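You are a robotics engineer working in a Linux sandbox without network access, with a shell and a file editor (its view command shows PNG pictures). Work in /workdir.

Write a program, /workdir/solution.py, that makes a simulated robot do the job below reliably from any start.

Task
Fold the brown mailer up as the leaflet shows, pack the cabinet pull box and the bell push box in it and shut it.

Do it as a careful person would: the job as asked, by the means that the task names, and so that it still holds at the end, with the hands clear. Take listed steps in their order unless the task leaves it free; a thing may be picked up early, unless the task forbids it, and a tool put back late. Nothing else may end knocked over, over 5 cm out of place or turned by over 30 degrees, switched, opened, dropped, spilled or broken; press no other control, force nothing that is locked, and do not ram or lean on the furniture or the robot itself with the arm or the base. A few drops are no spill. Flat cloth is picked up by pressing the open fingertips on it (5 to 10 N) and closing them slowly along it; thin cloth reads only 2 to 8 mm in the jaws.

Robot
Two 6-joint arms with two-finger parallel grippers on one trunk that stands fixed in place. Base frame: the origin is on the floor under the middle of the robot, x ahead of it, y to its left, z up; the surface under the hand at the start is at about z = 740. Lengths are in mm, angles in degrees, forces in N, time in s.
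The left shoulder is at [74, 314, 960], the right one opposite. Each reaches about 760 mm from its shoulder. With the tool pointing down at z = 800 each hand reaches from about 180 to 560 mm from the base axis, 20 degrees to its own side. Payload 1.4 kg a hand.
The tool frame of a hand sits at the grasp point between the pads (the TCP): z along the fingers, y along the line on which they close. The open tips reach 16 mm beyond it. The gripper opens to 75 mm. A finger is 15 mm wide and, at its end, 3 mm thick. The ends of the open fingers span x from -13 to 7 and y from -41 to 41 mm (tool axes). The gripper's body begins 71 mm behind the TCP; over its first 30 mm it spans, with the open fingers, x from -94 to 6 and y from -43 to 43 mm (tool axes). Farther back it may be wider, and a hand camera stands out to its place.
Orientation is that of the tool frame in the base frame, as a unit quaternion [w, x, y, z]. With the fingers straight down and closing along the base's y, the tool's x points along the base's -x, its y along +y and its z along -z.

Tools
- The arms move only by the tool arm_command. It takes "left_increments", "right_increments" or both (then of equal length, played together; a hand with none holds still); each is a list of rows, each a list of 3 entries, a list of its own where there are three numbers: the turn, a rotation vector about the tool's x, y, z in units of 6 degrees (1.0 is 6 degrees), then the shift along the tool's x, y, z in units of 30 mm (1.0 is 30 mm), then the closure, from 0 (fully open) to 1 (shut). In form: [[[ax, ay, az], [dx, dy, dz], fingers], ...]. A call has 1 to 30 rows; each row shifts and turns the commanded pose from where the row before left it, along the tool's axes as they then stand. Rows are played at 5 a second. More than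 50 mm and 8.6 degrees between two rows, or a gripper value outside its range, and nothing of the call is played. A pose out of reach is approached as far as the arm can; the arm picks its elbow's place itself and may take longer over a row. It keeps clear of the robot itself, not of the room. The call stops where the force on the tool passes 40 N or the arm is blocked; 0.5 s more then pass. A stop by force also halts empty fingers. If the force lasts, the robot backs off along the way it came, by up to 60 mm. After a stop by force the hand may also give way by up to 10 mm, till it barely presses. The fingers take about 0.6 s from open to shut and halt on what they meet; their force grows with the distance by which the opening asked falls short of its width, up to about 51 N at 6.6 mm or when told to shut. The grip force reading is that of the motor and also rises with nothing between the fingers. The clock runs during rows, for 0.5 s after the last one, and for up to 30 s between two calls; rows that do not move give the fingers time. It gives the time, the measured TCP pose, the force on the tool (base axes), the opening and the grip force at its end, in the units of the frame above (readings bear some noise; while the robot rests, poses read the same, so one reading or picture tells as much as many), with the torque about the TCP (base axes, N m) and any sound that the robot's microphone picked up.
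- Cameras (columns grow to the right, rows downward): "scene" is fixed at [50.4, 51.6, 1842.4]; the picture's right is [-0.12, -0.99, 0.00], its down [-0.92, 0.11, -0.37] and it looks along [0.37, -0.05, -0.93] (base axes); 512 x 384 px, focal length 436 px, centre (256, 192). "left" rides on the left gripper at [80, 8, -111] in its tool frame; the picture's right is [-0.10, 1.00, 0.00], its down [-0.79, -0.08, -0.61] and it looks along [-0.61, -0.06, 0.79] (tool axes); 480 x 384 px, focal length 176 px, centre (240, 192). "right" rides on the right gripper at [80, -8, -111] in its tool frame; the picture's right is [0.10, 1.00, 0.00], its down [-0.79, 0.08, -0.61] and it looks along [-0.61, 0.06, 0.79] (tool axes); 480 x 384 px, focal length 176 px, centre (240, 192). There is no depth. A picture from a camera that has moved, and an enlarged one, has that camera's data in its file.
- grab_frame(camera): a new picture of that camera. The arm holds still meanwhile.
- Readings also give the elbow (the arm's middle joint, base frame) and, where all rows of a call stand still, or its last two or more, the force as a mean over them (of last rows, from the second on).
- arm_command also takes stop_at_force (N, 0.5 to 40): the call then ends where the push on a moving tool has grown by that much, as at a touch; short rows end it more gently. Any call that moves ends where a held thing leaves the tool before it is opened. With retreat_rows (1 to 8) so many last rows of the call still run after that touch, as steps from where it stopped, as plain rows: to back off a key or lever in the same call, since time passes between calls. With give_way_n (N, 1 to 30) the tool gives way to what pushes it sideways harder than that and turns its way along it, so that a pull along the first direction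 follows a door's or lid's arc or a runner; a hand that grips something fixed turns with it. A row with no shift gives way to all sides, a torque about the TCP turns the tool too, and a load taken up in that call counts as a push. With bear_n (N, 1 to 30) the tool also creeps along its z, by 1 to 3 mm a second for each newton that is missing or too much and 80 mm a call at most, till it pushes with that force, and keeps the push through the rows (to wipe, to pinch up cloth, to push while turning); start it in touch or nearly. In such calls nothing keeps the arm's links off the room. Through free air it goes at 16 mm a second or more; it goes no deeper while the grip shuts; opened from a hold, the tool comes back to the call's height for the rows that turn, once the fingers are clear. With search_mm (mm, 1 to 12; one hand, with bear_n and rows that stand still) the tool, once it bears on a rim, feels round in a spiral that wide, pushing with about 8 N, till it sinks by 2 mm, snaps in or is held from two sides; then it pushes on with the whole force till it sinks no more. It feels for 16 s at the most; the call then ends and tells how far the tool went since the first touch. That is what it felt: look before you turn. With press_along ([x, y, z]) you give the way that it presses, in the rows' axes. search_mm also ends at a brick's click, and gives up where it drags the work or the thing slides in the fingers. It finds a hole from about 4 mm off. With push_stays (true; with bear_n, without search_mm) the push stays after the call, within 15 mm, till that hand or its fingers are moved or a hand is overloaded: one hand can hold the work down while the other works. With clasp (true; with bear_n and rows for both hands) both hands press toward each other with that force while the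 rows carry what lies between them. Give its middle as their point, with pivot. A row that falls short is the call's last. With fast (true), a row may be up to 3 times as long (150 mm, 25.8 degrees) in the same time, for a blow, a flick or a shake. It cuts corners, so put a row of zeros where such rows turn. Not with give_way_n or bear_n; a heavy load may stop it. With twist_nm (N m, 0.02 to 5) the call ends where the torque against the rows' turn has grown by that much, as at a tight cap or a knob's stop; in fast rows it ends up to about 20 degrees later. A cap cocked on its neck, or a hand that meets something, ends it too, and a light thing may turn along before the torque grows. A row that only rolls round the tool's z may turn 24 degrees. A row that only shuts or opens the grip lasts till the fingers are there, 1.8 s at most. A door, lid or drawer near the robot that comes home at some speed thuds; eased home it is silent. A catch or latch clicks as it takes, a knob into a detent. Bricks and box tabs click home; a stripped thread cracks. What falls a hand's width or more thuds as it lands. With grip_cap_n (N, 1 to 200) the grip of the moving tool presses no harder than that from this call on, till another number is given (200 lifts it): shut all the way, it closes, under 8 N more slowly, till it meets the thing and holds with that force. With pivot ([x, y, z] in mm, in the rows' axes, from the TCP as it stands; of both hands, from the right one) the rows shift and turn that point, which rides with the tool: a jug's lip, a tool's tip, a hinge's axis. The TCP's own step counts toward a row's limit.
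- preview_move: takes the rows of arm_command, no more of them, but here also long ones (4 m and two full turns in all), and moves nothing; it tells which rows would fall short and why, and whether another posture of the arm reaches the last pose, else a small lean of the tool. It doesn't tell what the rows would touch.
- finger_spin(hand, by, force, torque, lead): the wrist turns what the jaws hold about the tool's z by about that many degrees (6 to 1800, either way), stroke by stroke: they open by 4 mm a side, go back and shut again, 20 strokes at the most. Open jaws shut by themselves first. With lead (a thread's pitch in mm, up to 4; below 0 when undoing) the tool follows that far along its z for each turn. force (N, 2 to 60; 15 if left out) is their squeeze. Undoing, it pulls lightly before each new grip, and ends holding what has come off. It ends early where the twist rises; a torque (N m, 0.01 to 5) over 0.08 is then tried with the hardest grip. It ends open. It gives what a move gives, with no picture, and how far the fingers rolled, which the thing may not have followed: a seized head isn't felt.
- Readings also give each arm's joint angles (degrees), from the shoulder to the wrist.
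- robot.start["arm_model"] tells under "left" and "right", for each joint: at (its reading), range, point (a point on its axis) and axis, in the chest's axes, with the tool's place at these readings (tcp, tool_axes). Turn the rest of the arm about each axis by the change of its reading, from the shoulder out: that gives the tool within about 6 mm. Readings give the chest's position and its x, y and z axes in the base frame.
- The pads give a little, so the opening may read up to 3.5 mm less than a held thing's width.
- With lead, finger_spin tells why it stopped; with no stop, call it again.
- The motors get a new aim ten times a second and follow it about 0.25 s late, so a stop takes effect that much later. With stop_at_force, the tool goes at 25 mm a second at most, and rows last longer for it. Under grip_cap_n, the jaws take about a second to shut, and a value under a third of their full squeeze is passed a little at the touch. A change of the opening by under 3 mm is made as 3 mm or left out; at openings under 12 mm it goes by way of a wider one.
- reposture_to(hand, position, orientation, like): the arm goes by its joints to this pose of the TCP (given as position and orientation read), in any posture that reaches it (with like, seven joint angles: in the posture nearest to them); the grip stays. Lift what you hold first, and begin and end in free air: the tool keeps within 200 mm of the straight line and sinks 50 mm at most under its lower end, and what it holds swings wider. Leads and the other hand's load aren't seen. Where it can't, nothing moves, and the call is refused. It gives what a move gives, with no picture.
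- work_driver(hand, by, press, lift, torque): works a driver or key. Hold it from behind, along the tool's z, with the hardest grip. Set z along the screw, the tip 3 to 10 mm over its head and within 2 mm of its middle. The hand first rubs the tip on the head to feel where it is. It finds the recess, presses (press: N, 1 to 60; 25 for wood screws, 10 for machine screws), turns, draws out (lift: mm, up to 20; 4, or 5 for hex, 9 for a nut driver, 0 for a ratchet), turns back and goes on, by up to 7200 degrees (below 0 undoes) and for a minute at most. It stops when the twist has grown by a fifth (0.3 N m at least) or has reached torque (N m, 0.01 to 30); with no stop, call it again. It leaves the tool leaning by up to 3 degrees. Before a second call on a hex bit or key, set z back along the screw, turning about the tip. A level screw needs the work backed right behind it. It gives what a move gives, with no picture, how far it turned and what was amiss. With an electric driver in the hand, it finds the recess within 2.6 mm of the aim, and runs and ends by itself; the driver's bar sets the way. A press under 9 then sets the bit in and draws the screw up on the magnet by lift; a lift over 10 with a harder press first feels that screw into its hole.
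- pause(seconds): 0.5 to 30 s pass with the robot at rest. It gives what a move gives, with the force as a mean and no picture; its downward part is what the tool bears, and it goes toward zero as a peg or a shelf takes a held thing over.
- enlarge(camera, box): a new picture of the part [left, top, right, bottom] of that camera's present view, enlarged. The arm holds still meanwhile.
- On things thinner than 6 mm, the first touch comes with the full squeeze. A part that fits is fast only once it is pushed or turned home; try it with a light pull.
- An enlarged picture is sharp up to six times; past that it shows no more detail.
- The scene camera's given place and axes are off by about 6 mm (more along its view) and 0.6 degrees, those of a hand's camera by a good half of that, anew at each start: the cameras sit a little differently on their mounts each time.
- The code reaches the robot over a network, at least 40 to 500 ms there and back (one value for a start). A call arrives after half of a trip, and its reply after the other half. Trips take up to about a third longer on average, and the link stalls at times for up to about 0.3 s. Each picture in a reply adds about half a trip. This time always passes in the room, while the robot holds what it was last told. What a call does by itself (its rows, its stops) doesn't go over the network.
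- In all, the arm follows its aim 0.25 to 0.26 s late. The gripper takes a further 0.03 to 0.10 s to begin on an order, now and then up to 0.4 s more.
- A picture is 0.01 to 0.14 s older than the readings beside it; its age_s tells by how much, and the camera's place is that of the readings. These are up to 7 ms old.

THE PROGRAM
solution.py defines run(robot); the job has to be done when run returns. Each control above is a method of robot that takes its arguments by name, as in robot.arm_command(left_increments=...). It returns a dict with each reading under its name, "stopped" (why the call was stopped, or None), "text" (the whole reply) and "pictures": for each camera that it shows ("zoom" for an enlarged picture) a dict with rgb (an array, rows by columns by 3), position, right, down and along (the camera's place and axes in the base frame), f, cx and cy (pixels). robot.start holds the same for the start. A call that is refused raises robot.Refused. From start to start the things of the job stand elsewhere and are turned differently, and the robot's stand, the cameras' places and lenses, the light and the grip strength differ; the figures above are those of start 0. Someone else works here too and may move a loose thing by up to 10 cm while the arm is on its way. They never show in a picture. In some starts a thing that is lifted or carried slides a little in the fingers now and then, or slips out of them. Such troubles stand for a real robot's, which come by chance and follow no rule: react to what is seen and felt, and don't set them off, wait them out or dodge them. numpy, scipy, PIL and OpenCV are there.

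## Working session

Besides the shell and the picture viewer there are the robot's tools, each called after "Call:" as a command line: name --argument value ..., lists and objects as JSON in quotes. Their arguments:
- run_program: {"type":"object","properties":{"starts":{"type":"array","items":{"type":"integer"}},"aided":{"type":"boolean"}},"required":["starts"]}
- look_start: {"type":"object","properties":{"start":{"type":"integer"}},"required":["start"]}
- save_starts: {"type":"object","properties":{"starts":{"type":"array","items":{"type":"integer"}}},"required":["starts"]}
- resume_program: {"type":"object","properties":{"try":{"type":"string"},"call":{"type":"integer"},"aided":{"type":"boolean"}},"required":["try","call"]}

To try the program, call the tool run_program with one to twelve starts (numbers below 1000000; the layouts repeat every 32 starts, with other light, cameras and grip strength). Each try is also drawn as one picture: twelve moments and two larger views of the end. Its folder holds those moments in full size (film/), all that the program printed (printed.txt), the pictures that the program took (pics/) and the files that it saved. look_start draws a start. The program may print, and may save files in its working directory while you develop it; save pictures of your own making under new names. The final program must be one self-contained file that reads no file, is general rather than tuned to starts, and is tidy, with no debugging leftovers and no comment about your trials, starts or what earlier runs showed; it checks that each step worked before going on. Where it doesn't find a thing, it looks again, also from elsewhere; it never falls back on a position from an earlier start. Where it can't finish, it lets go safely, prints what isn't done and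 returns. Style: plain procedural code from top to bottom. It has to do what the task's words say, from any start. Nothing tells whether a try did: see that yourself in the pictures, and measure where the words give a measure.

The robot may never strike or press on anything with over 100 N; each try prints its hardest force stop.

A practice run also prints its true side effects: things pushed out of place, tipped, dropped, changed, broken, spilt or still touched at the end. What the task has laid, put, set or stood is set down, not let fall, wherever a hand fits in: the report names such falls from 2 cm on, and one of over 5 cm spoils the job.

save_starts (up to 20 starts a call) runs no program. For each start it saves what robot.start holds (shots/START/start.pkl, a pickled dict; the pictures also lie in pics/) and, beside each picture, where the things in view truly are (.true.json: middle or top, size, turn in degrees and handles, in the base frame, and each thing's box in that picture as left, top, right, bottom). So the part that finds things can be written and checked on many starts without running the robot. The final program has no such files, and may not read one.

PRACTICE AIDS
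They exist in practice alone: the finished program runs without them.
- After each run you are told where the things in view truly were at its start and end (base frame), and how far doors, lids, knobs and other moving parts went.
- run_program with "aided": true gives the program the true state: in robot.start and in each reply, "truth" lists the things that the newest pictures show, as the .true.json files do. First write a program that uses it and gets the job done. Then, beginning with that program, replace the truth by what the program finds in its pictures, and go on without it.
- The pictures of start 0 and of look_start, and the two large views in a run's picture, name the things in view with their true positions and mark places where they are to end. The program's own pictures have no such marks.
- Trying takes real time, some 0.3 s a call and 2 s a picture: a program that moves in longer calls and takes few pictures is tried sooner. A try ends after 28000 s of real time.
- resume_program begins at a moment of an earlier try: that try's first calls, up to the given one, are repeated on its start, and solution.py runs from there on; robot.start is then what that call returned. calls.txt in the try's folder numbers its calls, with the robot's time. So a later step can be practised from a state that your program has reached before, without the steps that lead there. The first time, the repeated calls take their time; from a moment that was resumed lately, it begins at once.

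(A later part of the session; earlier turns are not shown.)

```bash
cd /workdir; cat dev/base.py dev/model.py dev/arm.py
```

```text
import numpy as np
import cv2
from scipy.optimize import least_squares
from scipy.spatial.distance import cdist
from scipy.spatial.transform import Rotation

HANDS = ('left', 'right')
SIDE = {'left': -1, 'right': 1}          # sign of X in the mailer frame
OTHER = {'left': 'right', 'right': 'left'}
UP = np.array([0.0, 0.0, 1.0])
TABLE = 740.0


# ---------------------------------------------------------------- geometry
def unit(v):
    v = np.asarray(v, float)
    return v / np.linalg.norm(v)


def pose(R, p):
    T = np.eye(4)
    T[:3, :3], T[:3, 3] = R, p
    return T


def inv(T):
    return pose(T[:3, :3].T, -T[:3, :3].T @ T[:3, 3])


def rot(axis, degrees):
    x, y, z = unit(axis)
    K = np.array([[0, -z, y], [z, 0, -x], [-y, x, 0]])
    a = np.radians(degrees)
    return np.eye(3) + np.sin(a) * K + (1 - np.cos(a)) * K @ K


def rotvec(R):
    return np.degrees(Rotation.from_matrix(R).as_rotvec())


def twist(d):
    """Pose from a shift (mm) and a rotation vector (degrees)."""
    return pose(Rotation.from_rotvec(np.radians(d[3:])).as_matrix(), d[:3])


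def apply(T, points):
    return np.asarray(points, float) @ T[:3, :3].T + T[:3, 3]


def shifted(T, v):
    return pose(T[:3, :3], T[:3, 3] + v)


def axes(z, x=None, y=None):
    """Orientation with the given z, and x or y as near as can be to the one given."""
    z = unit(z)
    if x is not None:
        y = np.cross(z, x)
    x = unit(np.cross(y, z))
    return np.column_stack([x, np.cross(z, x), z])


def between(A, B, s):
    turn = Rotation.from_rotvec(np.radians(rotvec(A[:3, :3].T @ B[:3, :3])) * s).as_matrix()
    return pose(A[:3, :3] @ turn, A[:3, 3] + s * (B[:3, 3] - A[:3, 3]))


def apart(A, B):
    return np.linalg.norm(B[:3, 3] - A[:3, 3]), np.linalg.norm(rotvec(A[:3, :3].T @ B[:3, :3]))


def table_pose(x, y, yaw, z=TABLE + 1.5):
    return pose(rot(UP, yaw), [x, y, z])


def yaw_of(T):
    return np.degrees(np.arctan2(T[1, 0], T[0, 0]))


def nudged(T, x, y, yaw):
    return pose(rot(UP, yaw) @ T[:3, :3], T[:3, 3] + [x, y, 0])


def grid(*ranges):
    return np.stack(np.meshgrid(*ranges, indexing='ij'), -1).reshape(-1, len(ranges)).astype(float)

# ---------------------------------------------------------------- the mailer's shape
# Mailer frame: origin in the middle of the floor (mid thickness), X along its length,
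# Y toward the lid, Z up.  Outlines are given for the flat blank.
CARD = 3.0
HALF_X, HALF_Y, WALL = 98.2, 61.5, 66.8


def mirrored(points, sx=1, sy=1):
    return [(sx * x, sy * y) for x, y in points]


def make_panels():
    """name -> (parent, point on the hinge, hinge axis, outline); positive angles fold up."""
    ear = [(94.9, 64.2), (148, 64.6), (151.6, 68), (151.6, 110), (126.7, 123.8), (94.9, 125.8)]
    wing = [(87.1, 130.2), (100, 133.5), (113, 141), (129, 158), (144.2, 181.3), (144.2, 220.2), (87.1, 240.5)]
    corner = [(59.1 + 23 * np.cos(a), 284.8 + 23 * np.sin(a)) for a in np.radians([0, 22, 45, 68, 90])]
    notch = [(10.5 * np.cos(a), -127.7 + 10.5 * np.sin(a)) for a in np.radians([180, 135, 90, 45, 0])]
    flap = [(82.1, 247.6)] + corner
    panels = {
        'floor': (None, (0, 0), (1, 0), [(-HALF_X, -HALF_Y), (HALF_X, -HALF_Y), (HALF_X, HALF_Y), (-HALF_X, HALF_Y)]),
        'front': ('floor', (0, -HALF_Y), (-1, 0), [(-94.9, -127.7)] + notch + [(94.9, -127.7), (94.9, -HALF_Y), (-94.9, -HALF_Y)]),
        'back': ('floor', (0, HALF_Y), (1, 0), [(-94.9, HALF_Y), (94.9, HALF_Y), (94.9, 128.3), (-94.9, 128.3)]),
        'lid': ('back', (0, 128.3), (1, 0), [(-87.1, 128.3), (87.1, 128.3), (87.1, 247.6), (-87.1, 247.6)]),
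        'flap': ('lid', (0, 247.6), (1, 0), flap + mirrored(flap, -1)[::-1]),
    }
    for side, s in (('left', -1), ('right', 1)):
        for name, parent, x, outline in (
                ('front ear', 'front', 94.9, mirrored(ear, 1, -1)[::-1]),
                ('back ear', 'back', 94.9, ear),
                ('wing', 'lid', 87.1, wing),
                ('outer', 'floor', HALF_X, [(HALF_X, -62.3), (165.2, -62.3), (165.2, 62.3), (HALF_X, 62.3)]),
                ('top', side + ' outer', 165.2, [(165.2, -59), (172, -58.7), (172, 58.7), (165.2, 59)]),
                ('inner', side + ' top', 172, [(172, -58.7), (235.8, -55.5), (235.8, 55.5), (172, 58.7)])):
            panels[side + ' ' + name] = (parent, (s * x, 0), (0, -s), mirrored(outline, s)[::s])
    return {k: (p, np.array([*at, 0.0]), np.array([*ax, 0.0]), np.array(o, float)) for k, (p, at, ax, o) in panels.items()}


PANELS = make_panels()
HINGES = [k for k in PANELS if k != 'floor']


def panel_frames(angles):
    """Pose of each panel in the mailer frame; it maps flat coordinates to folded ones."""
    frames = {'floor': np.eye(4)}
    for name in HINGES:
        parent, at, axis, _ = PANELS[name]
        R = rot(axis, angles.get(name, 0.0))
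        frames[name] = frames[parent] @ pose(R, at - R @ at)
    return frames


def make_cover():
    """Panel number at each square millimetre of the flat blank, -1 beside it."""
    cover = np.full((640, 640), -1, np.int32)
    for k, panel in enumerate(PANELS.values()):
        cv2.fillPoly(cover, [np.round((panel[3] + 320) * 8).astype(np.int32)], k, shift=3)
    return cover


def make_rim(spacing=5.0):
    """Points along the edges of all panels: panel number, flat place, outward normal."""
    rim = []
    for k, (_, _, _, outline) in enumerate(PANELS.values()):
        for a, b in zip(outline, np.roll(outline, -1, 0)):
            n = int(np.linalg.norm(b - a) / spacing)
            x, y = unit(b - a)
            rim += [[k, *(a + s * (b - a)), 0, y, -x, 0] for s in (np.arange(n) + 0.5) / max(n, 1)]
    rim = np.array(rim)
    return rim[:, 0].astype(int), rim[:, 1:4], rim[:, 4:7]


def carried_by(hinge, panel):
    return panel is not None and (panel == hinge or carried_by(hinge, PANELS[panel][0]))


COVER = make_cover()
RIM_PANEL, RIM_AT, RIM_OUT = make_rim()
CARRIES = np.array([[carried_by(hinge, panel) for hinge in HINGES] for panel in PANELS])


def panel_poses(M, angles):
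    return M @ np.array(list(panel_frames(angles).values()))


def placed(poses, panel, points):
    """Flat points, each on its own panel, where the panels' poses put them."""
    return np.einsum('nij,nj->ni', poses[panel, :3, :3], points) + poses[panel, :3, 3]


def surface(angles, spacing=22):
    """Points spread over the card, in the mailer frame."""
    y, x = np.nonzero(COVER[::spacing, ::spacing] >= 0)
    flat = np.c_[x, y, 0 * x] * spacing - [320, 320, 0]
    return placed(panel_poses(np.eye(4), angles), COVER[y * spacing, x * spacing], flat)


def first_hit(poses, eye, points):
    """The panel that each ray from the eye through a point meets first (-1 for none), and how far along it."""
    R, origin = poses[:, :3, :3], poses[:, :3, 3]
    start = np.einsum('kji,kj->ki', R, eye - origin)[:, None]
    ray = (points - eye) @ R
    far = -start[..., 2] / (ray[..., 2] + 1e-9)
    x, y = (np.clip(start[..., i] + far * ray[..., i] + 320.5, 0, 639).astype(int) for i in (0, 1))
    far[(COVER[y, x] != np.arange(len(poses))[:, None]) | (far < 0)] = np.inf
    nearest = far.min(0)
    return np.where(np.isfinite(nearest), far.argmin(0), -1), nearest


# ---------------------------------------------------------------- arms
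JOINTS = [0, 1, 3, 4, 5, 6]                       # the third listed joint is a dummy
LAG = np.array([0.3, 1.0, 0.8, 0.65, 0.7, 0.6])   # degrees by which friction keeps a joint behind
STIFF = np.radians([80, 80, 80, 10, 10, 10]) * 1000   # N mm per degree
BACKLASH = np.array([0, 0, 0, 0.24, 0.17, 0.15])
MOST_LEAD = 112                                   # mm that a command may lie beyond the fingertip
TIP = np.array([1.5, 0.0, 15.0])                  # end of the shut fingers, tool frame
robot = None
last = {}                                         # newest readings
sounds = []
arms = {}


class Hitch(Exception):
    """A step went amiss; it is tried again after a new look."""


class Unfinished(Exception):
    """A step can't be done."""


def forward(hand, q):
    """Tool pose, joint axes and joint points for the joint angles q."""
    arm = arms[hand]
    T, ax, pt = np.eye(4), [], []
    for a, p, turn in zip(arm['axis'], arm['point'], q - arm['at']):
        ax.append(T[:3, :3] @ a)
        pt.append(T[:3, :3] @ p + T[:3, 3])
        R = rot(a, turn)
        T = T @ pose(R, p - R @ p)
    return T @ arm['tool'], np.array(ax), np.array(pt)


def inverse(hand, T, q, limits=True):
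    """Joint angles near q for the tool pose T, and by how much (mm) they miss it."""
    q = np.array(q, float)
    low, high = arms[hand]['range'].T
    for _ in range(40):
        P, ax, pt = forward(hand, q)
        e = np.r_[T[:3, 3] - P[:3, 3], 2.6 * rotvec(T[:3, :3] @ P[:3, :3].T)]
        if np.linalg.norm(e) < 0.02:
            break
        J = np.vstack([np.cross(ax, P[:3, 3] - pt).T, 149 * ax.T])
        step = np.degrees(np.linalg.solve(J.T @ J + 20 * np.eye(6), J.T @ e))
        q += step * min(1, 25 / np.abs(step).max())
        if limits:
            q = np.clip(q, low, high)
    return q, np.linalg.norm(e)


def read_pose(hand):
    w, x, y, z = last[hand + '_orientation']
    return pose(Rotation.from_quat([x, y, z, w]).as_matrix(), last[hand + '_position'])


def read_joints(hand):
    return inverse(hand, read_pose(hand), np.array(last[hand + '_joint angles'])[JOINTS], False)[0]


def joint_error(hand, q, offset=None):
    """True minus read joint angles: the zero offsets, and the play taken up by the hand's weight."""
    T, ax, pt = forward(hand, q)
    weight = np.cross(T[:3, :3] @ [-35, 0, -90] + T[:3, 3] - pt, [0, 0, -0.007])
    play = BACKLASH * np.tanh((weight * ax).sum(1) / 0.1)
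    return (arms[hand]['offset'] if offset is None else offset) + play


def tool_pose(hand):
    """Where the tool truly is."""
    q = read_joints(hand)
    return forward(hand, q + joint_error(hand, q))[0]


def given_pose(pic):
    R = np.column_stack([pic['right'], pic['down'], pic['along']])
    return pose(Rotation.from_matrix(R).as_matrix(), pic['position'])


def picture(camera, box=None):
    if box is None:
        return robot.grab_frame(camera=camera)['pictures'][camera]
    return robot.enlarge(camera=camera, box=box)['pictures']['zoom']


def connect(the_robot):
    global robot
    robot = the_robot
    last.update(robot.start)
    chest = np.array(last['chest position'])
    for hand in HANDS:
        m = robot.start['arm_model'][hand]
        arms[hand] = {k: np.array(m[k], float)[JOINTS] for k in ('axis', 'point', 'at', 'range')}
        arm = arms[hand]
        arm['axis'] /= np.linalg.norm(arm['axis'], axis=1, keepdims=True)
        arm['point'] += chest
        arm['tool'] = pose(Rotation.from_matrix(np.array(m['tool_axes']).T).as_matrix(), m['tcp'] + chest)
        arm.update(offset=np.zeros(6), mount=np.zeros(6), grip=0.0, trim=np.zeros(6), way=np.zeros(6),
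                   lean=np.zeros(6), push=np.zeros(3), tip=TIP, load=np.zeros((0, 4)))
        arm.update(sent=read_pose(hand), q=read_joints(hand), camera=inv(read_pose(hand)) @ given_pose(last['pictures'][hand]))


def aim(hand):
    """The true pose that the hand was last sent to."""
    q = arms[hand]['q']
    return forward(hand, q + joint_error(hand, q))[0]


def row_to(hand, q):
    """Command that takes the hand to the read joint angles q, leading each joint by its friction."""
    arm = arms[hand]
    T, ax, pt = forward(hand, q)
    levers = np.cross(ax, apply(T, arm['tip']) - pt)
    lean = levers @ arm['push'] / STIFF
    lean /= max(1, np.linalg.norm(np.radians(lean) @ levers) / MOST_LEAD)
    arm['way'] = np.clip(arm['way'] + (q + lean - arm['q'] - arm['lean']) / 0.25, -1, 1)
    arm.update(q=q, lean=lean)
    return forward(hand, q + lean + LAG * arm['way'] + arm['trim'])[0], float(np.clip(arm['grip'], 0, 1))


def send(commands, again=True, **options):
    """Plays (pose, closure) commands as rows; raises Hitch where a hand meets something or loses its load."""
    rows = {hand: [] for hand in commands}
    for step in zip(*commands.values()):
        gaps = np.array([apart(arms[hand]['sent'], T) for hand, (T, _) in zip(commands, step)]).max(0)
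        n = 1 + int(max(gaps[0] / 48, gaps[1] / 8.3))
        for hand, (T, grip) in zip(commands, step):
            for left in range(n, 0, -1):
                D = inv(arms[hand]['sent']) @ between(arms[hand]['sent'], T, 1 / left)
                arms[hand]['sent'] = arms[hand]['sent'] @ D
                rows[hand].append([(rotvec(D[:3, :3]) / 6).tolist(), (D[:3, 3] / 30).tolist(), grip])
            arms[hand]['sent'] = T
    for i in range(0, len(next(iter(rows.values()))), 30):
        reply = robot.arm_command(**{h + '_increments': r[i:i + 30] for h, r in rows.items()}, **options)
        last.update(reply)
        sounds.append(reply.get('heard') or '')
        remarks(reply)
        if reply['stopped']:
            if again and 'left the tool' in reply['stopped'] and not any(len(arms[h]['load']) for h in HANDS):
                for hand in HANDS:
                    stay(hand)
                    arms[hand]['push'] = 0.7 * arms[hand]['push']
                return send({h: [row_to(h, arms[h]['q'])] * 3 for h in HANDS}, False, **options)
            for hand in HANDS:
                relax(hand)
            raise Hitch(reply['stopped'])
        if 'out of reach' in reply['text']:
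            for hand in rows:
                relax(hand)
            return


def stay(hand):
    """Makes the place where the hand is its commanded one."""
    arms[hand]['sent'] = read_pose(hand)
    try:
        last.update(robot.reposture_to(hand=hand, position=last[hand + '_position'], orientation=last[hand + '_orientation']))
    except robot.Refused as why:
        print('The', hand, 'hand keeps its command:', why)


def relax(hand):
    arms[hand].update(q=read_joints(hand), trim=np.zeros(6), way=np.zeros(6), lean=np.zeros(6), push=np.zeros(3))
    stay(hand)


def move(paths, step=30.0, turn=6.0, grip=None, rest=0, push=None, gap=None, **options):
    """Takes hands along true poses (hand -> pose or list of poses), in rows of at most step mm."""
    paths = {h: [p] if isinstance(p, np.ndarray) else list(p) for h, p in paths.items()}
    rows = {h: [] for h in paths}
    now = {h: aim(h) for h in paths}
    if grip is not None:
        for h in paths:
            arms[h]['grip'] = grip
    for goals in zip(*paths.values()):
        gaps = np.array([apart(now[h], T) for h, T in zip(paths, goals)]).max(0)
        more = {h: (push or {}).get(h, arms[h]['push']) - arms[h]['push'] for h in paths}
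        n = max(1, int(np.ceil(max(gaps[0] / step, gaps[1] / turn, max(map(np.linalg.norm, more.values())) / 3))))
        for h, T in zip(paths, goals):
            for k in range(1, n + 1):
                if gap is not None:
                    arms[h]['grip'] += (1 - gap / 75 - arms[h]['grip']) / (n + 1 - k)
                arms[h]['push'] = arms[h]['push'] + more[h] / n
                error = joint_error(h, arms[h]['q'])
                q, miss = inverse(h, between(now[h], T, k / n), arms[h]['q'] + error)
                dbg(miss > 2 and k == n, '!! out of reach', h, T[:3, 3].round(), round(miss), q.round())
                rows[h].append(row_to(h, q - joint_error(h, q - error)))
            now[h] = T
    for h in paths:
        rows[h] += [row_to(h, arms[h]['q']) for _ in range(rest)]
    send(rows, **options)


def settle(*hands, within=1.0, tries=4, most=1.5):
    """Trims the command till the hands have truly got to where they were sent."""
    for _ in range(tries):
        rows = {}
        for hand in hands:
            arm = arms[hand]
            if apart(aim(hand), tool_pose(hand))[0] > within:
                miss = arm['q'] - read_joints(hand)
                off = np.abs(miss) > 0.12
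                back = off & (np.sign(miss) * arm['way'] < 0.9)
                arm['way'] = np.where(off, np.sign(miss), arm['way'])
                arm['trim'] = np.clip(arm['trim'] + np.where(off & ~back, miss, 0), -most, most)
                rows[hand] = [row_to(hand, arm['q']) for _ in range(2)]
        if not rows:
            break
        send(rows)


def posture(hand, T):
    """Joint angles for the tool pose T from the arm's nominal measures, and the degrees left to the nearest limit."""
    s = SIDE[hand]
    wrist = T[:3, :3] @ [-44.3, 0, -166] + T[:3, 3] - [60, -300 * s, 960]
    yaw = np.degrees(np.arctan2(wrist[1], wrist[0]))
    R = rot(UP, -yaw) @ T[:3, :3]
    pitch = np.degrees(np.arctan2(R[0, 2], R[2, 2]))
    pitch += 360 * (pitch < -60)
    out = np.hypot(*wrist[:2]) - 20 - 74 * np.sin(np.radians(pitch))
    up = wrist[2] - 74 * np.cos(np.radians(pitch))
    span = np.hypot(out, up)
    bend = np.arccos(np.clip((span ** 2 - 264 ** 2 - 252.3 ** 2) / (2 * 264 * 252.3), -1, 1))
    shoulder = np.degrees(np.arctan2(out, up) - np.arctan2(252.3 * np.sin(bend), 264 + 252.3 * np.cos(bend)))
    elbow = np.degrees(bend) + 13.76
    q = np.array([s * yaw, shoulder, elbow, pitch - shoulder - elbow,
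                  90 - s * np.degrees(np.arcsin(R[1, 2])), s * np.degrees(np.arctan2(R[1, 0], R[1, 1]))])
    low, high = arms[hand]['range'].T
    return q, min((q - low).min(), (high - q).min(), (512 - span) / 2)
```

```bash
cd /workdir; cat dev/clear.py dev/dbg.py dev/e25.py t.py t3.py dev/lib.py
```

```text
# ---------------------------------------------------------------- keeping clear
folds = dict.fromkeys(HINGES, 0.0)                # degrees, as last seen or as a step should have left them
loose, fast = set(), set()                        # hinges that have been worked, and those that the tabs hold square
things = {}                                       # name -> (pose, half size)
world = {'M': table_pose(420, 60, -90)}           # the mailer's pose, and the places chosen for it
PLATE = (pose(np.eye(3), [32, 0, 886]), np.array([133, 425, 7]))


def hold_fast(hinges):
    for name in hinges:
        fast.add(name)
        loose.discard(name)
        folds[name] = 90.0


def finger_points():
    points = []
    for z in (15, 5, -12, -30, -48, -66):
        wide = np.interp(-z, [-15, 35, 52], [-4, -50, -94])
        thick = np.interp(-z, [-15, 12, 55], [2.5, 6.5, 22])
        points += [(x, y, z) for x in np.linspace(wide, 7, 2 + int((7 - wide) / 25)) for y in (0, thick)]
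    return np.array(points)


FINGER = finger_points()
BODY = np.array([(x, y, -81, 12) for x in np.linspace(-82, -6, 5) for y in np.linspace(-31, 31, 4)]
                + [(-44, 0, z, 30) for z in (-112, -135)] + [(-44, 0, -166, 34)]
                + [(x, 0, -118, 14) for x in (-5, 15, 35, 55)] + [(86, y, -118, 21) for y in (-8, 8)], float)


def arm_balls(hand, q, gap):
    """Balls (x, y, z, radius) that stand for the arm at the true joint angles q."""
    T, _, pt = forward(hand, q)
    fingers = np.vstack([(FINGER + [0, gap / 2, 0]) * [1, s, 1] for s in (1, -1)])
    balls = np.vstack([np.c_[fingers, np.zeros(len(fingers))], BODY, arms[hand]['load']])
    balls = [np.c_[apply(T, balls[:, :3]), balls[:, 3]]]
    wrist = apply(T, [-44.3, 0, -166])
    for a, b, radius in ((pt[1], pt[2], 40), (pt[2], pt[3], 38), (pt[3], wrist, 33), (wrist, wrist + 68 * unit(pt[4] - wrist), 35)):
        line = np.linspace(a, b, 2 + int(np.linalg.norm(b - a) / 30))
        balls.append(np.c_[line, np.full(len(line), radius)])
    return np.vstack(balls)


def gap_to_block(balls, T, half):
    return np.linalg.norm(np.maximum(np.abs(apply(inv(T), balls[:, :3])) - half, 0), axis=1) - balls[:, 3]


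def blocks():
    """All that stands on the table, as blocks."""
    found = list(things.values())
    for name, F in panel_frames(folds).items():
        low, high = PANELS[name][3].min(0), PANELS[name][3].max(0)
        found.append((world['M'] @ F @ twist([*(low + high) / 2, 0, 0, 0, 0]), np.r_[(high - low) / 2, CARD / 2]))
    return found


def clearance(hand, joints):
    """Least distance of the arm from the things, the table, the robot's plate and the other arm, for each posture."""
    gap, other = 75 * (1 - arms[hand]['grip']), OTHER[hand]
    balls = np.array([arm_balls(hand, q + arms[hand]['offset'], gap) for q in joints])
    flat = balls.reshape(-1, 4)
    others = arm_balls(other, arms[other]['q'] + arms[other]['offset'], 75 * (1 - arms[other]['grip']))
    on_base = np.hypot(flat[:, 0] - 70, np.abs(flat[:, 1]) - 300) < 110
    gaps = [gap_to_block(flat, *block) for block in blocks()]
    gaps += [flat[:, 2] - flat[:, 3] - TABLE, gap_to_block(flat, *PLATE) + 999 * on_base,
             (cdist(flat[:, :3], others[:, :3]) - others[:, 3]).min(1) - flat[:, 3]]
    return np.min(gaps, 0).reshape(len(joints), -1).min(1)


def rest_pose(hand):
    return pose(axes([0, 0, -1], x=[-1, 0, 0]), [270, -SIDE[hand] * 380, 950])


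def joints_for(hand, T):
    q = inverse(hand, T, posture(hand, T)[0])[0]
    return q - joint_error(hand, q)


def joint_steps(hand, stops):
    """Joint angles along straight legs between the stops, a row's length apart."""
    steps = []
    for a, b in zip(stops, stops[1:]):
        poses = [forward(hand, a + s * (b - a))[0] for s in np.linspace(0, 1, 7)]
        gaps = np.array([apart(A, B) for A, B in zip(poses, poses[1:])]).max(0) * 6
        n = int(np.ceil(max(gaps[0] / 32, gaps[1] / 5.5, 1e-3)))
        steps += [a + k / n * (b - a) for k in range(1, n + 1)]
    return steps


def route(hand, end):
    """The shortest of a few ways to the joint angles that keeps clear, else the one that keeps clearest."""
    start = arms[hand]['q']
    if np.abs(end - start).max() < 1:
        return [end]

    def detours(q):
        T = forward(hand, q)[0]
        inward = unit([60 - T[0, 3], -300 * SIDE[hand] - T[1, 3], 0])
        outward = np.array([0, -SIDE[hand], 0])
        shifts = (70 * UP, -70 * T[:3, 2], 110 * inward + 40 * UP, 110 * outward + 30 * UP)
        return [[]] + [[inverse(hand, shifted(T, v), q)[0]] for v in shifts if posture(hand, shifted(T, v))[1] > 3]
    ways = [[start] + a + home + b + [end] for a in detours(start) for b in detours(end)
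            for home in ([], [joints_for(hand, rest_pose(hand))])]
    ways.sort(key=lambda way: np.linalg.norm(np.diff(way, axis=0), axis=1).sum() + 10 * len(way))
    first, final = clearance(hand, [start, end])
    best = (-np.inf, None)
    for way in ways:
        steps = joint_steps(hand, way)
        k = np.arange(len(steps))
        need = np.minimum(25, np.minimum(first + 4 * k, final + 4 * k[::-1]) - 3)
        spare = (clearance(hand, steps) - need).min()
        best = max(best, (spare, steps), key=lambda b: b[0])
        if spare > 0:
            break
    dbg(best[0] < -2, '!! route', hand, round(best[0]), round(first), round(final))
    return best[1]


def swing(goals, grip=None, rest=0, **options):
    """Takes hands to true poses in free air, by their joints."""
    for hand in goals if grip is not None else ():
        arms[hand]['grip'] = grip
    ways = {hand: route(hand, joints_for(hand, T)) for hand, T in goals.items()}
    n = max(map(len, ways.values())) + rest
    send({hand: [row_to(hand, q) for q in way + way[-1:] * (n - len(way))] for hand, way in ways.items()}, **options)


def reach_for(hand, T, grip, rest=2):
    """Takes an empty hand to a pose, after the other has made way if it is idle."""
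    other = OTHER[hand]
    if arms[other]['grip'] == 0 and apart(aim(other), rest_pose(other))[0] > 30:
        swing({other: rest_pose(other)})
    arms[hand]['tip'] = TIP
    swing({hand: T}, grip=grip, rest=rest, grip_cap_n=200)


# ---------------------------------------------------------------- poses about the mailer
FLIP_X, FLIP_Y = np.diag([-1.0, 1, 1, 1]), np.diag([1.0, -1, 1, 1])


def slant(heading, dip, roll=90):
    """Tool pointing toward heading (degrees from X) and down by dip; roll turns the camera up from below."""
    z = rot(UP, heading) @ rot([0, 1, 0], dip) @ [1, 0, 0]
    below = rot(UP, heading) @ rot([0, 1, 0], dip) @ [0, 0, -1]
    return axes(z, x=rot(z, roll) @ below)


def at(hand, R, point, tip=TIP, frame=None):
    """Pose with the tip at a point of the mailer frame; given for the right hand, mirrored for the left."""
    T = pose(R, np.asarray(point, float) - R @ tip)
    return (world['M'] if frame is None else frame) @ (T if hand == 'right' else FLIP_X @ T @ FLIP_Y)


def own(hand, v):
    """A vector of the right hand's version of the mailer frame, in the base frame."""
    return world['M'][:3, :3] @ (np.asarray(v, float) * [SIDE[hand], 1, 1])


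# ---------------------------------------------------------------- development aids
import pickle, time
np.set_printoptions(precision=1, suppress=True, linewidth=200)
LOG = []
USE_TRUTH = False
QUIET = True
TRACE = open('trace.txt', 'w') if 'NO_TRACE' not in globals() else None
KEY = {'wall top': 'top', 'outer wall': 'outer', 'inner wall': 'inner', 'lid wing': 'wing', 'front wall': 'front', 'back wall': 'back', 'tuck flap': 'flap'}
def say(*a):
    print(*a, file=TRACE, flush=True)
def dbg(cond, *a):
    if cond: say('  ', *a)
def short(n):
    n = n.replace('brown mailer ', '')
    for a, b in KEY.items(): n = n.replace(a, b)
    return n
def true_angles(tr=None):
    return {short(t['name']): t['now'] for t in (tr or last.get('truth') or []) if 'now' in t}
def true_mailer(tr=None):
    m = [t for t in (tr or last.get('truth') or []) if t['name'] == 'brown mailer']
    return '%d,%d,%d,%d,%d' % (*m[0]['centre'], m[0]['yaw'], m[0]['tilt']) if m else ''
ab = lambda k: ''.join(w[0] for w in k.split()).upper() if ' ' in k else k
def astr(A, skip=True):
    return ' '.join(f'{ab(k)}={v:.{int(k in ("front", "back") and v > 80)}f}' for k, v in sorted(A.items()) if abs(v) > 2.5 and not (k in fast and abs(v - 90) < 7) and not (skip and abs(v - 90) < 3.5 and k not in ('front', 'back', 'lid')))
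def tstr():
    return str(true_mailer()) + ' ' + astr(true_angles(), False)
SEEN = {}
def picture(camera, box=None):
    r = robot.enlarge(camera=camera, box=box) if box is not None else robot.grab_frame(camera=camera)
    p = r['pictures']['zoom' if box is not None else camera]
    if 'truth' in r:
        last['truth'] = r['truth']
        if SEEN.get('t') != last['t']: SEEN.clear()
        SEEN.update({t['name']: t for t in r['truth']}, t=last['t'])
    LOG.append(dict(cam=camera, box=box, pic=dict(p, rgb=None), png=cv2.imencode('.jpg', p['rgb'][..., ::-1], [1, 97, cv2.IMWRITE_JPEG_SAMPLING_FACTOR, 0x111111])[1], n=robot.n, folds=dict(folds), loose=set(loose), fast=set(fast), world=dict(world), things=dict(things),
                    state={k: v for k, v in last.items() if k not in ('pictures', 'text', 'arm_model')}, cal={h: (a['offset'], a['mount']) for h, a in arms.items()}))
    return p
def seen():
    return [t for k, t in SEEN.items() if k != 't']
def compare(best, views):
    _, share, M, A = best
    out = f'look #{len(LOG) - len(views)} {share:.2f} {M[0, 3]:.0f},{M[1, 3]:.0f},{yaw_of(M):.0f} {astr(A, False)}'
    if 'brown mailer' in SEEN:
        if world.get('gauge') is None: world['gauge'] = M @ inv(true_M(seen()))
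        T = world['gauge'] @ true_M(seen()); TA = true_angles(seen()); d = apart(T, M)
        bad = [f'{ab(k)}:{v:.0f}' for k, v in TA.items() if abs(v - A[k]) > (4 if k.split()[-1] not in ('top', 'inner') else 12)]
        if d[0] > 4 or d[1] > 1.5 or bad: out += f'  ## TRUE {true_mailer(seen())} d={d[0]:.0f} ' + ' '.join(bad)
    say(out)
def gauge():
    world['gauge'] = None
def override():
    if USE_TRUTH and 'brown mailer' in SEEN:
        if apart(world['gauge'] @ true_M(seen()), world['M'])[0] > 8: world['M'] = world['gauge'] @ true_M(seen())
        folds.update({k: v for k, v in true_angles(seen()).items() if abs(v - folds[k]) > 6})
def save():
    pickle.dump(dict(log=LOG, start=START), open('log.pkl', 'wb'))
def show(h, tag='', tip=(1.5, 0, 15)):
    T = tool_pose(h); A = aim(h); Mi = inv(world['M'])
    want = apply(Mi @ A, tip); tip = apply(Mi @ T, tip); f = lambda v: ','.join(f'{x:.0f}' for x in v)
    say(f"    . {tag} {h[0]} tip={f(tip)} err={f(tip - want)} F={f(last[h + '_ft_force'])} g={last[h + '_finger_gap']:.0f} {true_mailer()} {astr(true_angles())}")
FLATC = {'front': (0, -94.7), 'back': (0, 95.2), 'lid': (0, 188.2), 'flap': (0, 278)}
for _s, _k in (('left', -1), ('right', 1)):
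    FLATC.update({_s + ' ' + n: (_k * x, y) for n, x, y in (('front ear', 122.5, -93.7), ('back ear', 122.5, 93.7), ('outer', 132, 0), ('top', 168.9, 0), ('inner', 205.1, 0), ('wing', 112, 189))})
def true_M(tr):
    F = panel_frames({**folds, **true_angles(tr)}); known = true_angles(tr)
    m = [t for t in tr if t['name'] == 'brown mailer'][0]
    A = [[0, 0, 0]]; B = [m['centre']]
    for t in tr:
        n = short(t['name'])
        if n in FLATC and PANELS[n][0] in ('floor', *known):
            A.append(apply(F[n], [*FLATC[n], 0])); B.append(t['centre'])
    A = np.array(A, float); B = np.array(B, float)
    f = lambda x: np.r_[(apply(table_pose(*x), A) - B)[:, :2].ravel(), (x[2] - m['yaw']) * 1.0]
    return table_pose(*least_squares(f, [*m['centre'][:2], m['yaw']], loss='soft_l1').x)
def remarks(reply):
    for line in reply['text'].split('\n'):
        if not line.startswith(('t:', 'left_', 'right_', 'chest', 'truth', 'stops so far')) and 'joints allow' not in line and 'head pan' not in line and line.strip():
            say('  >>', line[:200])
def where():
    for t in seen():
        if t['name'] in ITEMS:
            t = dict(t, centre=apply(world['gauge'] if world.get('gauge') is not None else np.eye(4), t['centre']).round()); P = things.get(t['name'], [np.eye(4)])[0]
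            say('   ', t['name'][:4], 'true', t['centre'], t['yaw'], t.get('tilt'), 'in box', apply(inv(world['M']), t['centre']).round(), 'err', (P[:3, 3] - t['centre']).round(), round((yaw_of(P) - t['yaw'] + 90) % 180 - 90))

RESUME = None
class Counter:
    """Counts the calls, so that a checkpoint knows its call number."""
    def __init__(s, r, n=0): s.r = r; s.n = n; s.start = r.start; s.Refused = getattr(r, 'Refused', Exception); s.dry = hasattr(r, 'T') and isinstance(r.T, dict)
    def __getattr__(s, k):
        def f(*a, **kw):
            s.n += 1
            return getattr(s.r, k)(*a, **kw)
        return f
STOP = ()
def mark(name):
    if name.startswith(STOP): raise Unfinished('stop at ' + name)
    pickle.dump(dict(n=robot.n, arms=arms, last={k: v for k, v in last.items() if k != 'pictures'}, world=world, folds=folds, loose=loose, fast=fast, things=things, colour=table_colour, start=START, name=name), open(f'mark_{robot.n}.pkl', 'wb'))
    say(f'[{name} @{robot.n} t={last["t"]:.0f} cpu={time.process_time():.0f}]')
def begin(r):
    global robot, START
    if RESUME is None:
        START = dict(r.start, pictures={k: dict(p, rgb=None) for k, p in r.start['pictures'].items()})
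        connect(Counter(r)); return None
    import base64
    S = min((pickle.loads(base64.b64decode(x)) for x in RESUME), key=lambda S: abs(S['last']['t'] - r.start['t']) + sum(np.abs(np.array(S['last'][h + '_position']) - r.start[h + '_position']).sum() for h in HANDS)); robot = Counter(r, S['n']); START = robot.start = S['start']
    arms.update(S['arms']); last.update(S['last']); world.update(S['world']); folds.update(S['folds']); things.update(S['things']); table_colour.update(S['colour'])
    loose.update(S.get('loose', ['left wing', 'front', 'back', 'lid'] + [h for h in HINGES if 'ear' in h])); fast.update(S.get('fast', []))
    if 'loose' not in S:
        for h in HANDS:
            if world.get(h + ' seated'): hold_fast(f'{h} {part}' for part in ('outer', 'top', 'inner', 'front ear', 'back ear'))
    if robot.dry: r.resume(S)
    return S
def run(r):
    begin(r)
    try:
        do_job(); say('DONE'); print('DONE')
    except Unfinished as why:
        say('UNFINISHED', why); print('UNFINISHED', why)
    finally:
        save()
USE_TRUTH = False
import sys,pickle,runpy,numpy as np,os
os.makedirs('/tmp/t',exist_ok=True); os.chdir('/tmp/t')
G=runpy.run_path('/workdir/solution.py',init_globals={'NO_TRACE':1}); g=G['run'].__globals__
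exec(open('/workdir/dev/check.py').read(),g); globals().update({k:v for k,v in g.items() if not k.startswith('__')})
class R: start=pickle.load(open('/workdir/shots/27/start.pkl','rb'))
connect(R)
def dense():
    P=[]
    for z in np.arange(15,-66,-2.):
        wide=np.interp(-z,[-15,35,52],[-4,-50,-94]); th=np.interp(-z,[-15,12,55],[2.5,6.5,22])
        P+=[(x,y,z) for x in np.linspace(wide,7,2+int((7-wide)/3)) for y in (0,th)]
    return np.array(P)
D=dense()
def fingers(T,gap=0): return apply(T,np.vstack([(D+[0,gap/2,0])*[1,s,1] for s in (1,-1)]))
exec(open('/workdir/dev/lib.py').read())
import time
def setup(e):
    folds.update(e['folds']); loose.clear(); loose.update(e['loose']); fast.clear(); fast.update(e['fast']); world.update(e['world']); things.clear(); things.update(e['things'])
    for h in HANDS: arms[h]['offset'],arms[h]['mount']=e['cal'][h]
def pic(e): return dict(e['pic'],rgb=cv2.imdecode(e['png'],1)[...,::-1])
def view(e):
    setup(e); last.update(e['state']); return make_view(e['cam'],pic(e))
def opened(run):
    L=load(run); st=L['start']
    class R: start=st
    connect(R); return L['log']
import glob,sys,os
NO_TRACE=1
for _f in ('base','model','arm','clear','sight','dbg'): exec(open(f'/workdir/dev/{_f}.py').read())
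def load(n=''):
    return pickle.load(open(sorted(glob.glob(f'/workdir/runs/{n}*'))[-1]+'/log.pkl','rb'))
exec(open('/workdir/dev/check.py').read())
class _R: pass
_r=_R(); _r.start=pickle.load(open('/workdir/shots/27/start.pkl','rb')); connect(_r)
def Mat(x,y,yaw): return pose(rot(UP,yaw),[x,y,741.5])
def ok(h,T,gap=75):
    q,m=posture(h,T); B=arm_balls(h,q,gap)
    return m,gap_plate(B),(B[len(FING)*2:,2]-B[len(FING)*2:,3]).min()-740

def replay(e):
    last.update(e['state']); return make_view(e['cam'],e['pic'])
def overlay(view,pic,M,ang,scale=1):
    im=cv2.resize(pic['rgb'][...,::-1].copy(),None,fx=scale,fy=scale); e=match_edges(view,panel_poses(M,ang),4)
    for uv,o,s,w in zip(e['uv'],e['outer'],e['strength']*np.exp(-(e['off']/4)**2),e['weight']):
        if w>0: cv2.circle(im,tuple(np.round((uv+.5)*scale-.5).astype(int).tolist()),1,((0,255,0) if o else (255,255,0)) if s>.4 else (0,0,255),-1)
    return im
def sheet(ims,c):
    h,w=max(i.shape[0] for i in ims),max(i.shape[1] for i in ims); ims=[np.pad(i,((0,h-i.shape[0]),(0,w-i.shape[1]),(0,0))) for i in ims]
    while len(ims)%c: ims.append(ims[0]*0)
    cv2.imwrite('/workdir/pics/s.png',np.vstack([np.hstack(ims[i:i+c]) for i in range(0,len(ims),c)]))
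def shot(s):
    import json
    st=pickle.load(open(f'/workdir/shots/{s}/start.pkl','rb')); T={}
    for f in glob.glob(f'/workdir/shots/{s}/pics/*.true.json'):
        for t in json.load(open(f))['things']: T[t['name']]=t
    return st,T
```

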